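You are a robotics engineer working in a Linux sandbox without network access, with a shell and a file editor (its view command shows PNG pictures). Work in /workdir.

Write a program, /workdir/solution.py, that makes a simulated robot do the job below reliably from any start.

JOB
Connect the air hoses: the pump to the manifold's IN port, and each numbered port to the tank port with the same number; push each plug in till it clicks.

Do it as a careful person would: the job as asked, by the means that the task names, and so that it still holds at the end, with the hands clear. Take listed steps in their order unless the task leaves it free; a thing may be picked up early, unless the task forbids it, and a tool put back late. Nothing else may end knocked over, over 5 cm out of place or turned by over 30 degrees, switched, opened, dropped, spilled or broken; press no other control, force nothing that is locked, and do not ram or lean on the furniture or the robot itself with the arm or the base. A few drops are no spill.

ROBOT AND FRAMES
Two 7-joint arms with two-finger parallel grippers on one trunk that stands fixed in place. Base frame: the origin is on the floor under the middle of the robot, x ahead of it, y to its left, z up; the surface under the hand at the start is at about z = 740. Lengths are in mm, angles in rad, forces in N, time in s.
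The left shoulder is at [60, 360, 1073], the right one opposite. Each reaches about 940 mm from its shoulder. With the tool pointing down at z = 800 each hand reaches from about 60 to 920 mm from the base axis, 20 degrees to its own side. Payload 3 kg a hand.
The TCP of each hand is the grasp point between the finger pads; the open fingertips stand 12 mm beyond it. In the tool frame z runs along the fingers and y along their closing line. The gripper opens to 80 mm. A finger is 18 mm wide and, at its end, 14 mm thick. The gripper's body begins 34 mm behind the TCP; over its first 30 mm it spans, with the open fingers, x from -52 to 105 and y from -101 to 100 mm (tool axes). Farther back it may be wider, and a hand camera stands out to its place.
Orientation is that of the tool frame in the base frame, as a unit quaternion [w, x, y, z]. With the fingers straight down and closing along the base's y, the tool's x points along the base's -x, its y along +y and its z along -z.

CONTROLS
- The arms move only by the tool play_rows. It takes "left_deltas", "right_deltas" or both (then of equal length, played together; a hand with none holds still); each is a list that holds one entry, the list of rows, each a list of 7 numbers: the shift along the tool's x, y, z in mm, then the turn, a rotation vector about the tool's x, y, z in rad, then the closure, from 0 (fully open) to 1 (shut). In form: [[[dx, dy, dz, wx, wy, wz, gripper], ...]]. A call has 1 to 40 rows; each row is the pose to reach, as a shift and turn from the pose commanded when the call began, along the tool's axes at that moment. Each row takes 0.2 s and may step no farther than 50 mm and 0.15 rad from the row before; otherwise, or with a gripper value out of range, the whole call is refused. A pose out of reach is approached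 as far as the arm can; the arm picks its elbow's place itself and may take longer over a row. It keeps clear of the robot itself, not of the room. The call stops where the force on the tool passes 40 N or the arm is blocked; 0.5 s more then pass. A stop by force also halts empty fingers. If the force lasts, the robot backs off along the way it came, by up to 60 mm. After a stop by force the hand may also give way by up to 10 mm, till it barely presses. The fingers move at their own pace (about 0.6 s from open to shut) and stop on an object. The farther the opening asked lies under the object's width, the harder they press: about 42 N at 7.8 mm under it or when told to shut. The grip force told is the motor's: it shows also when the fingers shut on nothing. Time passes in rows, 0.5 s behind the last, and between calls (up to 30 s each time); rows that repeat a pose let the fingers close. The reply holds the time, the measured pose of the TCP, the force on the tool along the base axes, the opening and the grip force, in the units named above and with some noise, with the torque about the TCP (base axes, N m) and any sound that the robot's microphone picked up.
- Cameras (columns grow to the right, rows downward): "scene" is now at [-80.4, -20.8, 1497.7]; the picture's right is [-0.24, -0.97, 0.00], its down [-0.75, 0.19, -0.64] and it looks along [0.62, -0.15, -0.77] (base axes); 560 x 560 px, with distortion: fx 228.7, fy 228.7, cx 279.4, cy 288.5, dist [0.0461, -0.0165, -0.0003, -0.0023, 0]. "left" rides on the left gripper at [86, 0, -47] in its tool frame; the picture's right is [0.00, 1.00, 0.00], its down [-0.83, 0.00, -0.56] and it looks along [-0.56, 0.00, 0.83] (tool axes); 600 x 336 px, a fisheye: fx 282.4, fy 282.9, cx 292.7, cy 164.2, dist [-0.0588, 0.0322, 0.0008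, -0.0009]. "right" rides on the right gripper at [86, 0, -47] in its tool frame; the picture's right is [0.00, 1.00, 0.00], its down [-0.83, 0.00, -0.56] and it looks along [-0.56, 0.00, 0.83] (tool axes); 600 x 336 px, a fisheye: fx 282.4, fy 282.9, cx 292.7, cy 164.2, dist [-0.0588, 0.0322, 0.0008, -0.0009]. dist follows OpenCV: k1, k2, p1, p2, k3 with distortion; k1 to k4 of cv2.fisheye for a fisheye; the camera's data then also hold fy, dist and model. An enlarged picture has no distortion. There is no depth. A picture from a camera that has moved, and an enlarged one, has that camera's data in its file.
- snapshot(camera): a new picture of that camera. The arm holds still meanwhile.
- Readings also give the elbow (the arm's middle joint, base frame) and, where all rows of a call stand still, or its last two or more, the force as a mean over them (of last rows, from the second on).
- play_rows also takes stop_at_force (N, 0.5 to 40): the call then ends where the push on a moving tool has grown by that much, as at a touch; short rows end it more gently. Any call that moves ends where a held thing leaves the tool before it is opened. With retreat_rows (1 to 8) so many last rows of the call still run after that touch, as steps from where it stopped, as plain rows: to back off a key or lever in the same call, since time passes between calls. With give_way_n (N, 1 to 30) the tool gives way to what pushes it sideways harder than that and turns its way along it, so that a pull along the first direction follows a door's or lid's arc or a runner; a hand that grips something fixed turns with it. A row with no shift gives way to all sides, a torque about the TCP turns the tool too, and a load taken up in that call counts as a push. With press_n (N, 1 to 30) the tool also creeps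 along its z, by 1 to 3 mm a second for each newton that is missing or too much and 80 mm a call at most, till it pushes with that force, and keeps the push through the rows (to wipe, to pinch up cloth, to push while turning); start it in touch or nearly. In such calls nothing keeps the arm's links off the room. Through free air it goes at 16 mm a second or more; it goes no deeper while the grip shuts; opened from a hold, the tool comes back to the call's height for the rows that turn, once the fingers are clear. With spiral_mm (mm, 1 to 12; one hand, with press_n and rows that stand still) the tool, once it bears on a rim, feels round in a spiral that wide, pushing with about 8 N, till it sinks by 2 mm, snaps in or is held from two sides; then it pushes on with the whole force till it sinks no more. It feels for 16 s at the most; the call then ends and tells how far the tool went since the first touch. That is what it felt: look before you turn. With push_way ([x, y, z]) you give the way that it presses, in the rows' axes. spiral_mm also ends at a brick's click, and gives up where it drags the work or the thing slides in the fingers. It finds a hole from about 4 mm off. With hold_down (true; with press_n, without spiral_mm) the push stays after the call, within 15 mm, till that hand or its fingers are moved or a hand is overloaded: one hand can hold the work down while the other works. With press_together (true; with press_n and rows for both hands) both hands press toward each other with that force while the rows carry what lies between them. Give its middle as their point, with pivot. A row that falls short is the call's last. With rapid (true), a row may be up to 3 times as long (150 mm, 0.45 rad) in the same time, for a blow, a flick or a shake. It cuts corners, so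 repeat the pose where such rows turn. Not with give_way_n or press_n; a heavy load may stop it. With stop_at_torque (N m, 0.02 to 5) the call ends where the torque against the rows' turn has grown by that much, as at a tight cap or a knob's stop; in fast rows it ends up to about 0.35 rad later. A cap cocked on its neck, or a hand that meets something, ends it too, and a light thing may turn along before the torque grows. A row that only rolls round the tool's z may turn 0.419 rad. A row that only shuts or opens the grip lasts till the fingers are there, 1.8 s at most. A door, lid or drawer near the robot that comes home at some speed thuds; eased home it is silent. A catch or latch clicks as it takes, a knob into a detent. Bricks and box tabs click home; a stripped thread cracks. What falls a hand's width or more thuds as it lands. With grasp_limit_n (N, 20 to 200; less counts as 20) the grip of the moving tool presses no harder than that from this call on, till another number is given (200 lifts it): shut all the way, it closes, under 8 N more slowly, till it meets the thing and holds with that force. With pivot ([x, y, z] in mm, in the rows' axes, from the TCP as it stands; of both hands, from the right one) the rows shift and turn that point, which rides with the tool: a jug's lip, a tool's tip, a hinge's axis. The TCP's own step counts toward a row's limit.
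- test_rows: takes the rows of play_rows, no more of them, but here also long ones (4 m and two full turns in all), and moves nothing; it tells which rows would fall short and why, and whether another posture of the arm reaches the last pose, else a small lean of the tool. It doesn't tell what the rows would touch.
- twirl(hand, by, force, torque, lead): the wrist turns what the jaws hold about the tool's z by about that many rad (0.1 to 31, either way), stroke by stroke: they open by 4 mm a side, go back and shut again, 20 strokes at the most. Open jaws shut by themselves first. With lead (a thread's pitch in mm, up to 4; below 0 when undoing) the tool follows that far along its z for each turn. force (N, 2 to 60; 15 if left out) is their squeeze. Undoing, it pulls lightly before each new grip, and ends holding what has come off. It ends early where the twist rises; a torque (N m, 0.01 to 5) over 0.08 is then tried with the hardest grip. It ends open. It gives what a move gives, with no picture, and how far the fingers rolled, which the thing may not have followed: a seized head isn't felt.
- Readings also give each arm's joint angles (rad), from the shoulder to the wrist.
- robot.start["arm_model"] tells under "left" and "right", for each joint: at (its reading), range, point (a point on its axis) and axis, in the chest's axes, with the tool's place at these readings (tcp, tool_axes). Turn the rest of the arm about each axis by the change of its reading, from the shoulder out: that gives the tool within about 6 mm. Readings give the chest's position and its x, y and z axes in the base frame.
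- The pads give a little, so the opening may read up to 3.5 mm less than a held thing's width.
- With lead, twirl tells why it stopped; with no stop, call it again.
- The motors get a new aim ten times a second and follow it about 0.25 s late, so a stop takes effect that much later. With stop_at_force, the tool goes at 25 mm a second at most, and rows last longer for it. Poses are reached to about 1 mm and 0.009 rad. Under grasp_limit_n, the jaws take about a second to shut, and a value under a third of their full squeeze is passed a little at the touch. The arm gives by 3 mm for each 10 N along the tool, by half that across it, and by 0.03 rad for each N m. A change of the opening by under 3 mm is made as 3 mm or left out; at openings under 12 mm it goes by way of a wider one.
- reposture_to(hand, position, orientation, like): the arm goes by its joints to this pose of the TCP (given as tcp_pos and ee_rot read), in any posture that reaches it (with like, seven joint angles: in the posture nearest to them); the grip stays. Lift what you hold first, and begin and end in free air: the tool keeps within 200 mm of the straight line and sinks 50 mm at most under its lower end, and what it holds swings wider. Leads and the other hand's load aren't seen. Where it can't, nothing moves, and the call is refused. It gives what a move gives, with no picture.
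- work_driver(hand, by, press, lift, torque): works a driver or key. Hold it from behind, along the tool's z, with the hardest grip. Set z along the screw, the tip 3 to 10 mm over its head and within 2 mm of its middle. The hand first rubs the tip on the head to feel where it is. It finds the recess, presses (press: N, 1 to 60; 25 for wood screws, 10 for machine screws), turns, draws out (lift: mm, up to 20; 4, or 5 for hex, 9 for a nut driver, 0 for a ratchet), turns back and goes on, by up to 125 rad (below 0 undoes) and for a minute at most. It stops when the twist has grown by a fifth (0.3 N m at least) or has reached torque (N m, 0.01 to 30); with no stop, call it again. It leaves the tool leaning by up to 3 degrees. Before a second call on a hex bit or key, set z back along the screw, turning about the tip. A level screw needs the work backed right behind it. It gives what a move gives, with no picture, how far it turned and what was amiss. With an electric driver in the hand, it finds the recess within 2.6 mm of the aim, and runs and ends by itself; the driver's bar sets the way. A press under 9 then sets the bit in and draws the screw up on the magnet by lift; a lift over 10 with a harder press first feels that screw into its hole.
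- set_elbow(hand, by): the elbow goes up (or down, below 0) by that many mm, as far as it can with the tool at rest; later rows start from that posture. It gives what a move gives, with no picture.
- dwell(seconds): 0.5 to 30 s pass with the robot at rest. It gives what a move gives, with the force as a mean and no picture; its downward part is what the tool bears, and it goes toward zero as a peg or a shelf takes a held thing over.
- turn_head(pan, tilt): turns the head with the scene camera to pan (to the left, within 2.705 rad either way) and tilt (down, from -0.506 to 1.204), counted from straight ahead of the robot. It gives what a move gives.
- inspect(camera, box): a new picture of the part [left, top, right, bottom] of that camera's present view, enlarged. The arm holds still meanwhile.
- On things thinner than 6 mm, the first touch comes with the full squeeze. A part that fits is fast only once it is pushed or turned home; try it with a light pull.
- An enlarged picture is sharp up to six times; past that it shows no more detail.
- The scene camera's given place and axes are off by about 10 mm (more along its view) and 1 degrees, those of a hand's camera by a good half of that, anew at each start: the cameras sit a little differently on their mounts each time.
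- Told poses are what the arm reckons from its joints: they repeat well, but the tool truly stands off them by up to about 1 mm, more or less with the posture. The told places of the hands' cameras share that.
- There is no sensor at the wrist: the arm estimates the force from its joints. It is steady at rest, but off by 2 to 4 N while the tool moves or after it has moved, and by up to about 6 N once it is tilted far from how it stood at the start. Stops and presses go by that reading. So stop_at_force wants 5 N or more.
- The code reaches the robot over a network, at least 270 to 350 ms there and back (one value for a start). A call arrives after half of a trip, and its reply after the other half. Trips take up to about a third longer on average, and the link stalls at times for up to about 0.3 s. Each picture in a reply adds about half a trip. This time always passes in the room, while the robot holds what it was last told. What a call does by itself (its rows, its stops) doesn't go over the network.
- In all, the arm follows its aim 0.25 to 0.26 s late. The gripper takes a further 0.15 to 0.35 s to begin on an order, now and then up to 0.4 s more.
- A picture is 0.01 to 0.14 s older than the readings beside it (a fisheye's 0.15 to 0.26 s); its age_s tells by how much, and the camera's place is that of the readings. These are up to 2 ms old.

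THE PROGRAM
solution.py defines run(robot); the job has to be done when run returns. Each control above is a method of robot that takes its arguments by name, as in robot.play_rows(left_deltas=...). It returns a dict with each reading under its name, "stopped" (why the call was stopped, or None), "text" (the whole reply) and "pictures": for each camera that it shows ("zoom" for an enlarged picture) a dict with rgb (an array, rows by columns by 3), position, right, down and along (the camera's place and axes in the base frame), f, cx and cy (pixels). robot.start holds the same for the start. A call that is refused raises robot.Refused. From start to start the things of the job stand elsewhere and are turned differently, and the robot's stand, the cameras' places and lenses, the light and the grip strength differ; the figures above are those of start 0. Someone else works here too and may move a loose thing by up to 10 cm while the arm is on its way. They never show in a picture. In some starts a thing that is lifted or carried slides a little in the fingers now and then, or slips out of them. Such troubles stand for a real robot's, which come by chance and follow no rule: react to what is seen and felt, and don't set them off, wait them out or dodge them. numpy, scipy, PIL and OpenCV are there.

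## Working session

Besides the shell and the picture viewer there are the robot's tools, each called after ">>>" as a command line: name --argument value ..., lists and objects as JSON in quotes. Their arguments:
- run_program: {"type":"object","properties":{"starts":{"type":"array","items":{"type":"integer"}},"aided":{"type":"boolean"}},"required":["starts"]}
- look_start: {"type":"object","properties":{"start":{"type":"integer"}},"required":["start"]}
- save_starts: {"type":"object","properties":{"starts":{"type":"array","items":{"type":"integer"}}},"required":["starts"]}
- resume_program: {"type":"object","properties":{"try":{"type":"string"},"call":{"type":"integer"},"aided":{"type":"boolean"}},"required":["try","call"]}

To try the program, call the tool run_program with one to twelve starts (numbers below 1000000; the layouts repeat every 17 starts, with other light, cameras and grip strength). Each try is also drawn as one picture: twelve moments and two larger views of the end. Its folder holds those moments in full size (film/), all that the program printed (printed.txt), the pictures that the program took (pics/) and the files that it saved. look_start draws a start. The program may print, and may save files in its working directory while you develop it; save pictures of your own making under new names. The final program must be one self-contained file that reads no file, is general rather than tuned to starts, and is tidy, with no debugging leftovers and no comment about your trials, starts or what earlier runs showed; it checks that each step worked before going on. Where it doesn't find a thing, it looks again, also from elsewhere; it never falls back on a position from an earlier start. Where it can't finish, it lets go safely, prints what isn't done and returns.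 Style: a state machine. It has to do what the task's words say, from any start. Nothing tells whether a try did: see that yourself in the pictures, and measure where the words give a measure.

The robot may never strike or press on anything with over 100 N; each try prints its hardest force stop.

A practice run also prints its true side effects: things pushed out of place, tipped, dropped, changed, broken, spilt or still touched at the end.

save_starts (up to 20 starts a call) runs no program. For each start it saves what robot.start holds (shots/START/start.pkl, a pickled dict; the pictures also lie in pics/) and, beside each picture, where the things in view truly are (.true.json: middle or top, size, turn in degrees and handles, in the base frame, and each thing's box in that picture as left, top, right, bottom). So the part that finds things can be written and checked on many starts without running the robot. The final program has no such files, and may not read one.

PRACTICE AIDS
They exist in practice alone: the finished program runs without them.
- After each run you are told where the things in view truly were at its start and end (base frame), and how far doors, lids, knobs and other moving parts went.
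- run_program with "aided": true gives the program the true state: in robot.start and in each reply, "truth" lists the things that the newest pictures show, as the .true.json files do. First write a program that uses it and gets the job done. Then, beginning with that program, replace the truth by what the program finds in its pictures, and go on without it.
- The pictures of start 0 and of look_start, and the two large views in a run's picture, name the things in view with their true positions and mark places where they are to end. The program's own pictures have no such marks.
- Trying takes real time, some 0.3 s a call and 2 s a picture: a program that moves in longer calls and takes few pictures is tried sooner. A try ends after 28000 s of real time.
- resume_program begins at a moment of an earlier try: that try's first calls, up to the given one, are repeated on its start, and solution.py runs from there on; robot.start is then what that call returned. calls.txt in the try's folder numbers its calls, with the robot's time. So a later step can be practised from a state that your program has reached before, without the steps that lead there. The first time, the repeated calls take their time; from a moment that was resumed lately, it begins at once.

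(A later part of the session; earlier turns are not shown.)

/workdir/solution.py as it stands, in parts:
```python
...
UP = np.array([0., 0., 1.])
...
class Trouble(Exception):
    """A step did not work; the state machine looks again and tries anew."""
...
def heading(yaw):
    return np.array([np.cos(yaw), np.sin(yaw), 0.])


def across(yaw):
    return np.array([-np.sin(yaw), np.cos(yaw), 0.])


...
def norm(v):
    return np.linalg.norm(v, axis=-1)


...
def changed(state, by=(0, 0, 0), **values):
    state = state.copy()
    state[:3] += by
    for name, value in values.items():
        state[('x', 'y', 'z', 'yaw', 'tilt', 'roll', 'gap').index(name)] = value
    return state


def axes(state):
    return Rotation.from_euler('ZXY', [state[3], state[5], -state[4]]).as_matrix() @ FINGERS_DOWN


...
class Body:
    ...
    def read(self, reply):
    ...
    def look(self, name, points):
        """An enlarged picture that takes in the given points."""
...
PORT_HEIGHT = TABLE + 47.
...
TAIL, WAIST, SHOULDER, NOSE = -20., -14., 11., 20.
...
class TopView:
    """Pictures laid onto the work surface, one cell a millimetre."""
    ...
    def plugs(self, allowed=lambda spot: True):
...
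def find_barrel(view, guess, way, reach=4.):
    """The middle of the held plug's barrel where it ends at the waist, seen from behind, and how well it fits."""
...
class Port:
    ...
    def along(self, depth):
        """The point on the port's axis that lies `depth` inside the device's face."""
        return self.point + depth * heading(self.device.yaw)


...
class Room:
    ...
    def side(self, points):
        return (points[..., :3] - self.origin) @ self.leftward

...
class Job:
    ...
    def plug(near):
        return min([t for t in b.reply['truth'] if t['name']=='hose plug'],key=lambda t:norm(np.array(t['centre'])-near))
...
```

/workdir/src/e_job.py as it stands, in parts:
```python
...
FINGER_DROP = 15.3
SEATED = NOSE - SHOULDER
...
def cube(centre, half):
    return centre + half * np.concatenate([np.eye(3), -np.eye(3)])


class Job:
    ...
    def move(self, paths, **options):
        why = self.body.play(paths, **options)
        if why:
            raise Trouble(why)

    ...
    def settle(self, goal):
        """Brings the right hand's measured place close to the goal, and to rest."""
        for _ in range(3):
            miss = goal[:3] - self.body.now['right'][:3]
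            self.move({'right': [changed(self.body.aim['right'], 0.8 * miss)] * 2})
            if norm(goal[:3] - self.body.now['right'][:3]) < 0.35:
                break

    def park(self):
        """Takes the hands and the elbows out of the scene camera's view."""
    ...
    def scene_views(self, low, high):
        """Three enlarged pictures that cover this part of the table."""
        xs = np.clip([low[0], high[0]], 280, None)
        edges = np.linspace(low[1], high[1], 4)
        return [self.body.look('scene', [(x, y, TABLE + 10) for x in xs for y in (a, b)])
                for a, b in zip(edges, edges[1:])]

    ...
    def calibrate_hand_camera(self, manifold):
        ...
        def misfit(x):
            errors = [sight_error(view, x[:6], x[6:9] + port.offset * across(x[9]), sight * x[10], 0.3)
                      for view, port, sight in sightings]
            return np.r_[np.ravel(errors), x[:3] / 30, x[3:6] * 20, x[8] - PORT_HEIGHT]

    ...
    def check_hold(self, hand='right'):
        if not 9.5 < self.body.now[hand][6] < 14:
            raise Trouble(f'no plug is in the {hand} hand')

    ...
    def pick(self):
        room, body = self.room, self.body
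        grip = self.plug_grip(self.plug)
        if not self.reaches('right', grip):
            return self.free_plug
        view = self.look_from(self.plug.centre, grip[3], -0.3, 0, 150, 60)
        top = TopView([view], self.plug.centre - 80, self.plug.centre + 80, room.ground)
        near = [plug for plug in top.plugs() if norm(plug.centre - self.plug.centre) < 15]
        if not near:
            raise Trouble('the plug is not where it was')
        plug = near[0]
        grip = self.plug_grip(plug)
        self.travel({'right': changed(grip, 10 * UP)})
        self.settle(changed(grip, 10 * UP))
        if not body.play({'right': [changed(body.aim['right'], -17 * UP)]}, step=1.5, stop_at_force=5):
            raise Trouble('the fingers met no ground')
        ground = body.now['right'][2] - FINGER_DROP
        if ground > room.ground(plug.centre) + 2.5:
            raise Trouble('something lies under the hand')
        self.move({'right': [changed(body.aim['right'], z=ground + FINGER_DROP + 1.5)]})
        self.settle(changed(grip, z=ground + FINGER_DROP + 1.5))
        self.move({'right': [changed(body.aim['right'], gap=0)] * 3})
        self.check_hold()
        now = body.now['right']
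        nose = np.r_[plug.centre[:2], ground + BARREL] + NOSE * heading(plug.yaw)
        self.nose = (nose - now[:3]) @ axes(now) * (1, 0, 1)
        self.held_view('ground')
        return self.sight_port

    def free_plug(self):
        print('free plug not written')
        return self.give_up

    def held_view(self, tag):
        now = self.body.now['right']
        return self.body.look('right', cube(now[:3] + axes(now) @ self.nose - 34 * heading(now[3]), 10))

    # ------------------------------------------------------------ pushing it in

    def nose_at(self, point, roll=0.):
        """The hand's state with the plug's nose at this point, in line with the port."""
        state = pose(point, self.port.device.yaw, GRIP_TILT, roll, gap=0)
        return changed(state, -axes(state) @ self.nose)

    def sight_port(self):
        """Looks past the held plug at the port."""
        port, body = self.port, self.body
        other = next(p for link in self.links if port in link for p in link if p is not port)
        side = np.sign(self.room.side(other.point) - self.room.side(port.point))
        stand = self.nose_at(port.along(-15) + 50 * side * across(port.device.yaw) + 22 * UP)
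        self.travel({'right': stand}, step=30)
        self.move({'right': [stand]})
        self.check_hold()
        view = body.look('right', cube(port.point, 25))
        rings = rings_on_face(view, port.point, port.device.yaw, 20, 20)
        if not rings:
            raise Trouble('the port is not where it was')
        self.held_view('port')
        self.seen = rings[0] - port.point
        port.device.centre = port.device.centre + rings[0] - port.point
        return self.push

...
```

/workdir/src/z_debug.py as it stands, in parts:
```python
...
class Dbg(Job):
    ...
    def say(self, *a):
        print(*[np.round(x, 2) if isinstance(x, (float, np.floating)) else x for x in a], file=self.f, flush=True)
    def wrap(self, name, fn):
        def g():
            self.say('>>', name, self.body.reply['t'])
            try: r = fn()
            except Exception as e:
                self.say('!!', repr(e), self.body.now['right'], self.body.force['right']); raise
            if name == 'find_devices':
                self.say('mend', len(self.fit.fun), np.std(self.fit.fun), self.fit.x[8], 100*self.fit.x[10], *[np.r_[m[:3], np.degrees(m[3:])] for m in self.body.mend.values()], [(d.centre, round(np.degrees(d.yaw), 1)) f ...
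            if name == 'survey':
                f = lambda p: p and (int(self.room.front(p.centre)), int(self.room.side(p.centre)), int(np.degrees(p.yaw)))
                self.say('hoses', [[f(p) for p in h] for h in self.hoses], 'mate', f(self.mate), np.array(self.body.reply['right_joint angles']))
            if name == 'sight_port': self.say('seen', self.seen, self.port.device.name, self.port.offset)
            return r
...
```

```bash
cd /workdir && python3 - <<'E'
s=open('/workdir/src/e_job.py').read()
s=s.replace("x[3:6] * 20, x[8] - PORT_HEIGHT]","x[3:6] * 20, [x[8] - PORT_HEIGHT] * 20]")
old=s[s.index("        self.move({'right': [changed(body.aim['right'], z=ground + FINGER_DROP + 1.5)]})"):s.index("        self.check_hold()\n        now = body.now")]
s=s.replace(old,"""        self.move({'right': [changed(body.aim['right'], z=body.now['right'][2] - 0.3, gap=0)] * 3})
""")
s=s.replace("""        self.held_view('port')
""","""        self.measure_hold()
""")
s=s.replace("""    # ------------------------------------------------------------ pushing it in
""","""    def measure_hold(self):
        now = self.body.now['right']
        way = heading(now[3])
        guess = now[:3] + axes(now) @ self.nose + (WAIST - NOSE) * way
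        waist, fit = find_barrel(self.held_view('port'), guess, way)
        self.shift = np.array([(waist - guess) @ way, (waist - guess) @ across(now[3]), (waist - guess)[2]]), fit
        waist -= way * ((waist - guess) @ way) / 2
        self.nose = (waist + (NOSE - WAIST) * way - now[:3]) @ axes(now)

    # ------------------------------------------------------------ pushing it in
""")
open('/workdir/src/e_job.py','w').write(s)
s=open('/workdir/src/z_debug.py').read()
s=s.replace("self.say('seen', self.seen,","self.say('seen', self.seen, 'held', *self.shift,")
open('/workdir/src/z_debug.py','w').write(s)
E
cat > tmp/x4.py <<'E'

class X(Dbg):
    k=-1
    def crowded(self): return None
    def survey(self):
        if self.k<0:
            super().survey(); self.h=list(self.hoses)
        else: self.park()
        self.k+=1
        m,p,tr,tl=self.room.devices
        plan=PLAN(self.h,m.ports,p.ports,tr.ports,tl.ports)
        if self.k>=len(plan): return None
        self.plug,self.port,self.var=plan[self.k]
        if self.plug is None:
            c=np.array(self.robot.snapshot(camera='scene')['truth'] and self.mate_at)
        if self.room.side(self.plug.centre)>0:
            views=self.scene_views((300,-300),(800,300)); top=TopView(views,(300,-300),(720,250),self.room.ground)
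            self.plug=min(top.plugs(),key=lambda q:norm(q.centre-self.plug.centre))
        return self.pick
    def recover(self):
        return self.release
    def dev(self):
        return [t['centre'][:2] + [t['yaw']] for t in self.body.reply.get('truth', []) if 'hose' not in t['name'] and 'mat' not in t['name'] and norm(np.array(t['centre'][:2]) - self.port.device.centre[:2]) < 70]
    def push(self):
        port, body = self.port, self.body
        feed,down,amp,rows,limit=self.var; self.say('VAR',self.var)
        way = heading(port.device.yaw)
        self.move({'right': [self.nose_at(port.along(-12) + 22 * UP), self.nose_at(port.along(-8))]}, step=20)
        self.settle(self.nose_at(port.along(-3)))
        self.held_view('aligned')
        offset = body.aim['right'][:3] - self.nose_at(port.along(-3))[:3]
        self.move({'right':[changed(body.aim['right'],5*way)]*2},step=1.5)
        rest, depth = body.force['right'] @ way, 2.
        swing = {8:(0.5, 1, 0.5, 0, -0.5, -1, -0.5, 0),4:(1,0,-1,0),12:(1/3,2/3,1,2/3,1/3,0,-1/3,-2/3,-1,-2/3,-1/3,0)}[rows]*(24//rows)
        for k in range(14):
            step = feed
            offs=offset-UP*down*np.clip((depth-3)/3,0,1)
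            self.move({'right': [self.nose_at(port.along(depth + step * (i + 1) / 24) + offs, amp * s) for i, s in enumerate(swing)]}, turn=0.44 if rows==4 else 0.149, **({'rapid':True} if rows==4 else {}))
            depth += step
            now = body.now['right']
            miss = now[:3] + axes(now) @ self.nose - port.point
            g=now[:3]+axes(now)@self.nose-34*way; heard=body.heard
            c,_=find_barrel(body.look('right',cube(g,10)),g,way)
            pl=[(t['centre'][0],t['tilt']) for t in body.reply.get('truth', []) if t['name']=='hose plug' and norm(t['centre']-now[:3])<30]
            self.say('  ',depth,miss,body.force['right'],'held',c-g,self.dev(),pl,heard)
            if 'snap' in heard:
                port.clicked = True
                return self.release
            if miss @ way > SEATED + 7: break
        raise Trouble('no click')
def run(robot):
    X(robot).run()
E
cat > tmp/mkx.sh <<'E'
cd /workdir; (cat src/[a-z]_*.py; echo "$2"; cat tmp/$1.py) > solution.py
E
bash tmp/mkx.sh x4 "
def PLAN(h,m,p,tr,tl): return [(h[4][0],m[0],(1.2,0,0.28,8,0)),(h[3][0],tr[0],(1.2,0,0.28,8,0)),(h[2][0],m[4],(1.2,0.8,0.28,4,0)),(h[2][1],p[0],(1.2,0.8,0.28,4,0))]"
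```

```text
(no output)
```

>>> run_program --starts '[0,3,7]' --aided true

```text
start 0: the program crashed; ended at 47 s after 30 calls; force stops 0; side effects: none; picture: runs/027_start0/film.png
truly, at the start (base frame, mm): green air hose middle [687.0, -126.0, 748.0]; hose plug middle [685.0, 144.0, 751.0], turned -164.0 degrees; hose plug middle [688.0, -395.0, 752.0], turned -32.0 degrees; green air hose middle [649.0, -226.0, 748.0]; hose plug middle [648.0, 44.0, 751.0], turned -164.0 degrees; hose plug middle [651.0, -495.0, 752.0], turned -32.0 degrees; green air hose middle [611.0, -126.0, 748.0]; hose plug middle [609.0, 143.0, 751.0], turned -164.0 degrees; hose plug middle [612.0, -395.0, 751.0], turned -9.0 degrees; green air hose middle [573.0, -226.0, 748.0]; hose plug middle [572.0, 43.0, 751.0], turned -156.0 degrees; hose plug middle [575.0, -496.0, 751.0], turned -9.0 degrees; green air hose middle [535.0, -126.0, 748.0]; hose plug middle [533.0, 143.0, 751.0], turned -155.0 degrees; hose plug middle [536.0, -396.0, 751.0], turned -9.0 degrees; blue and yellow twin tank middle [784.0, -450.0, 822.0], turned -90.0 degrees
truly, at the end (base frame, mm): green air hose middle [687.0, -126.0, 748.0]; hose plug middle [685.0, 144.0, 751.0], turned -164.0 degrees; hose plug middle [688.0, -395.0, 752.0], turned -32.0 degrees; green air hose middle [649.0, -226.0, 748.0]; hose plug middle [648.0, 44.0, 751.0], turned -164.0 degrees; hose plug middle [651.0, -495.0, 752.0], turned -32.0 degrees; green air hose middle [611.0, -126.0, 748.0]; hose plug middle [609.0, 143.0, 751.0], turned -164.0 degrees; hose plug middle [612.0, -395.0, 751.0], turned -9.0 degrees; green air hose middle [573.0, -226.0, 748.0]; hose plug middle [572.0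, 43.0, 751.0], turned -156.0 degrees; hose plug middle [575.0, -496.0, 751.0], turned -9.0 degrees; green air hose middle [535.0, -126.0, 748.0]; hose plug middle [533.0, 143.0, 751.0], turned -155.0 degrees; hose plug middle [536.0, -396.0, 751.0], turned -9.0 degrees; blue and yellow twin tank middle [784.0, -450.0, 822.0], turned -90.0 degrees
find_devices: the views of the manifold disagree
Traceback (most recent call last):
  File "solution.py", line 1168, in run
    X(robot).run()
    ~~~~~~~~~~~~^^
  File "solution.py", line 687, in run
    state = state()
  File "solution.py", line 1090, in g
    try: r = fn()
             ~~^^
  File "solution.py", line 1127, in survey
    plan=PLAN(self.h,m.ports,p.ports,tr.ports,tl.ports)
  File "solution.py", line 1116, in PLAN
    def PLAN(h,m,p,tr,tl): return [(h[4][0],m[0],(1.2,0,0.28,8,0)),(h[3][0],tr[0],(1.2,0,0.28,8,0)),(h[2][0],m[4],(1.2,0.8,0.28,4,0)),(h[2][1],p[0],(1.2,0.8,0.28,4,0))]
                                    ~^^^
IndexError: list index out of range

start 3: the program did not end by itself; ended at 44785 s after 23859 calls; force stops 0; side effects: none; picture: runs/027_start3/film.png
truly, at the start (base frame, mm): green air hose middle [680.0, -131.0, 748.0]; hose plug middle [688.0, 138.0, 751.0], turned -166.0 degrees; hose plug middle [672.0, -400.0, 752.0], turned -34.0 degrees; green air hose middle [639.0, -230.0, 748.0]; hose plug middle [647.0, 39.0, 751.0], turned -166.0 degrees; hose plug middle [631.0, -499.0, 752.0], turned -34.0 degrees; green air hose middle [604.0, -129.0, 748.0]; hose plug middle [612.0, 140.0, 751.0], turned -166.0 degrees; hose plug middle [596.0, -398.0, 751.0], turned -11.0 degrees; green air hose middle [563.0, -228.0, 748.0]; hose plug middle [571.0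, 42.0, 751.0], turned -158.0 degrees; hose plug middle [555.0, -497.0, 751.0], turned -11.0 degrees; green air hose middle [528.0, -127.0, 748.0]; hose plug middle [536.0, 143.0, 751.0], turned -157.0 degrees; hose plug middle [520.0, -396.0, 751.0], turned -11.0 degrees; green and red twin tank middle [781.0, 91.0, 822.0], turned -92.0 degrees
truly, at the end (base frame, mm): green air hose middle [680.0, -131.0, 748.0]; hose plug middle [688.0, 138.0, 751.0], turned -24.0 degrees; hose plug middle [672.0, -400.0, 751.0], turned -9.0 degrees; green air hose middle [639.0, -230.0, 748.0]; hose plug middle [647.0, 39.0, 752.0], turned 174.0 degrees; hose plug middle [629.0, -499.0, 752.0], turned 2.0 degrees; green air hose middle [588.0, -184.0, 752.0]; hose plug middle [676.0, 43.0, 756.0], turned -55.0 degrees; hose plug middle [622.0, -437.0, 752.0], turned -173.0 degrees; green air hose middle [589.0, -300.0, 751.0]; hose plug middle [566.0, -37.0, 752.0], turned -179.0 degrees; hose plug middle [711.0, -496.0, 781.0], turned 127.0 degrees; green air hose middle [564.0, -157.0, 753.0]; hose plug middle [531.0, 97.0, 752.0], turned -2.0 degrees; hose plug middle [720.0, -318.0, 782.0], turned -142.0 degrees; grey rubber mat middle [667.0, -180.0, 742.0], turned -92.0 degrees
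ort of its goal
survey: the right hand fell short of its goal
survey: the right hand fell short of its goal
survey: the right hand fell short of its goal
survey: the right hand fell short of its goal
survey: the right hand fell short of its goal
survey: the right hand fell short of its goal
survey: the right hand fell short of its goal
survey: the right hand fell short of its goal
survey: the right hand fell short of its goal
survey: the right hand fell short of its goal
survey: the right hand fell short of its goal
survey: the right hand fell short of its goal
survey: the right hand fell short of its goal
survey: the right hand fell short of its goal
survey: the right hand fell short of its goal
survey: the right hand fell short of its goal
survey: the right hand fell short of its goal
survey: the right hand fell short of its goal
survey: the right hand fell short of its goal
survey: the right hand fell short of its goal
survey: the right hand fell short of its goal
survey: the right hand fell short of its goal
survey: the right hand fell short of its goal
survey: the right hand fell short of its goal
survey: the right hand fell short of its goal
survey: the right hand fell short of its goal
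survey: the right hand fell short of its goal
survey: the right hand fell short of its goal
survey: the right hand fell short of its goal
survey: the right hand fell short of its goal
survey: the right hand fell short of its goal
survey: the right hand fell short of its goal
survey: the right hand fell short of its goal
survey: the right hand fell short of its goal
survey: the right hand fell short of its goal
survey: the right hand fell short of its goal
survey: the right hand fell short of its goal
survey: the right hand fell short of its goal
survey: the right hand fell short of its goal
survey: the right hand fell short of its goal
survey: the right hand fell short of its goal
survey: the right hand fell short of its goal
survey: the right hand fell short of its goal
survey: the right hand fell short of its goal
survey: the right hand fell short of its goal
survey: the right hand fell short of its goal
survey: the right hand fell short of its goal
survey: the right hand fell short of its goal
survey: the right hand fell short of its goal
survey: the right hand fell short of its goal
survey: the right hand fell short of its goal
survey: the right hand fell short of its goal
survey: the right hand fell short of its goal
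survey: the right hand fell short of its goal

start 7: the program ran to its end; ended at 277 s after 131 calls; force stops 0; side effects: none; picture: runs/027_start7/film.png
truly, at the start (base frame, mm): green air hose middle [690.0, -127.0, 748.0]; hose plug middle [695.0, 142.0, 751.0], turned -165.0 degrees; hose plug middle [684.0, -396.0, 752.0], turned -34.0 degrees; green air hose middle [650.0, -226.0, 748.0]; hose plug middle [655.0, 43.0, 751.0], turned -165.0 degrees; hose plug middle [644.0, -495.0, 752.0], turned -34.0 degrees; green air hose middle [614.0, -125.0, 748.0]; hose plug middle [619.0, 144.0, 751.0], turned -165.0 degrees; hose plug middle [608.0, -395.0, 751.0], turned -10.0 degrees; green air hose middle [574.0, -225.0, 748.0]; hose plug middle [579.0, 45.0, 751.0], turned -158.0 degrees; hose plug middle [568.0, -494.0, 751.0], turned -11.0 degrees; green air hose middle [538.0, -124.0, 748.0]; hose plug middle [543.0, 145.0, 751.0], turned -156.0 degrees; hose plug middle [532.0, -393.0, 751.0], turned -11.0 degrees; green and red twin tank middle [789.0, 96.0, 822.0], turned -91.0 degrees
truly, at the end (base frame, mm): green air hose middle [690.0, -127.0, 748.0]; hose plug middle [696.0, 142.0, 751.0], turned -161.0 degrees; hose plug middle [684.0, -396.0, 751.0], turned -8.0 degrees; green air hose middle [649.0, -226.0, 748.0]; hose plug middle [656.0, 43.0, 752.0], turned 178.0 degrees; hose plug middle [644.0, -496.0, 752.0], turned 4.0 degrees; green air hose middle [614.0, -125.0, 748.0]; hose plug middle [620.0, 144.0, 752.0], turned -17.0 degrees; hose plug middle [612.0, -394.0, 751.0], turned -170.0 degrees; green air hose middle [598.0, -295.0, 750.0]; hose plug middle [575.0, -33.0, 752.0], turned 2.0 degrees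; hose plug middle [715.0, -491.0, 781.0], turned 160.0 degrees; green air hose middle [575.0, -156.0, 753.0]; hose plug middle [544.0, 96.0, 752.0], turned 180.0 degrees; hose plug middle [734.0, -314.0, 782.0], turned 126.0 degrees; blue and yellow twin tank middle [779.0, -454.0, 822.0], turned -91.0 degrees
push: no click
push: stopped in row 9 (right hand): the held thing left the tool; the commanded pose is now the measured one
pick: something lies under the hand
pick: the right hand fell short of its goal
```

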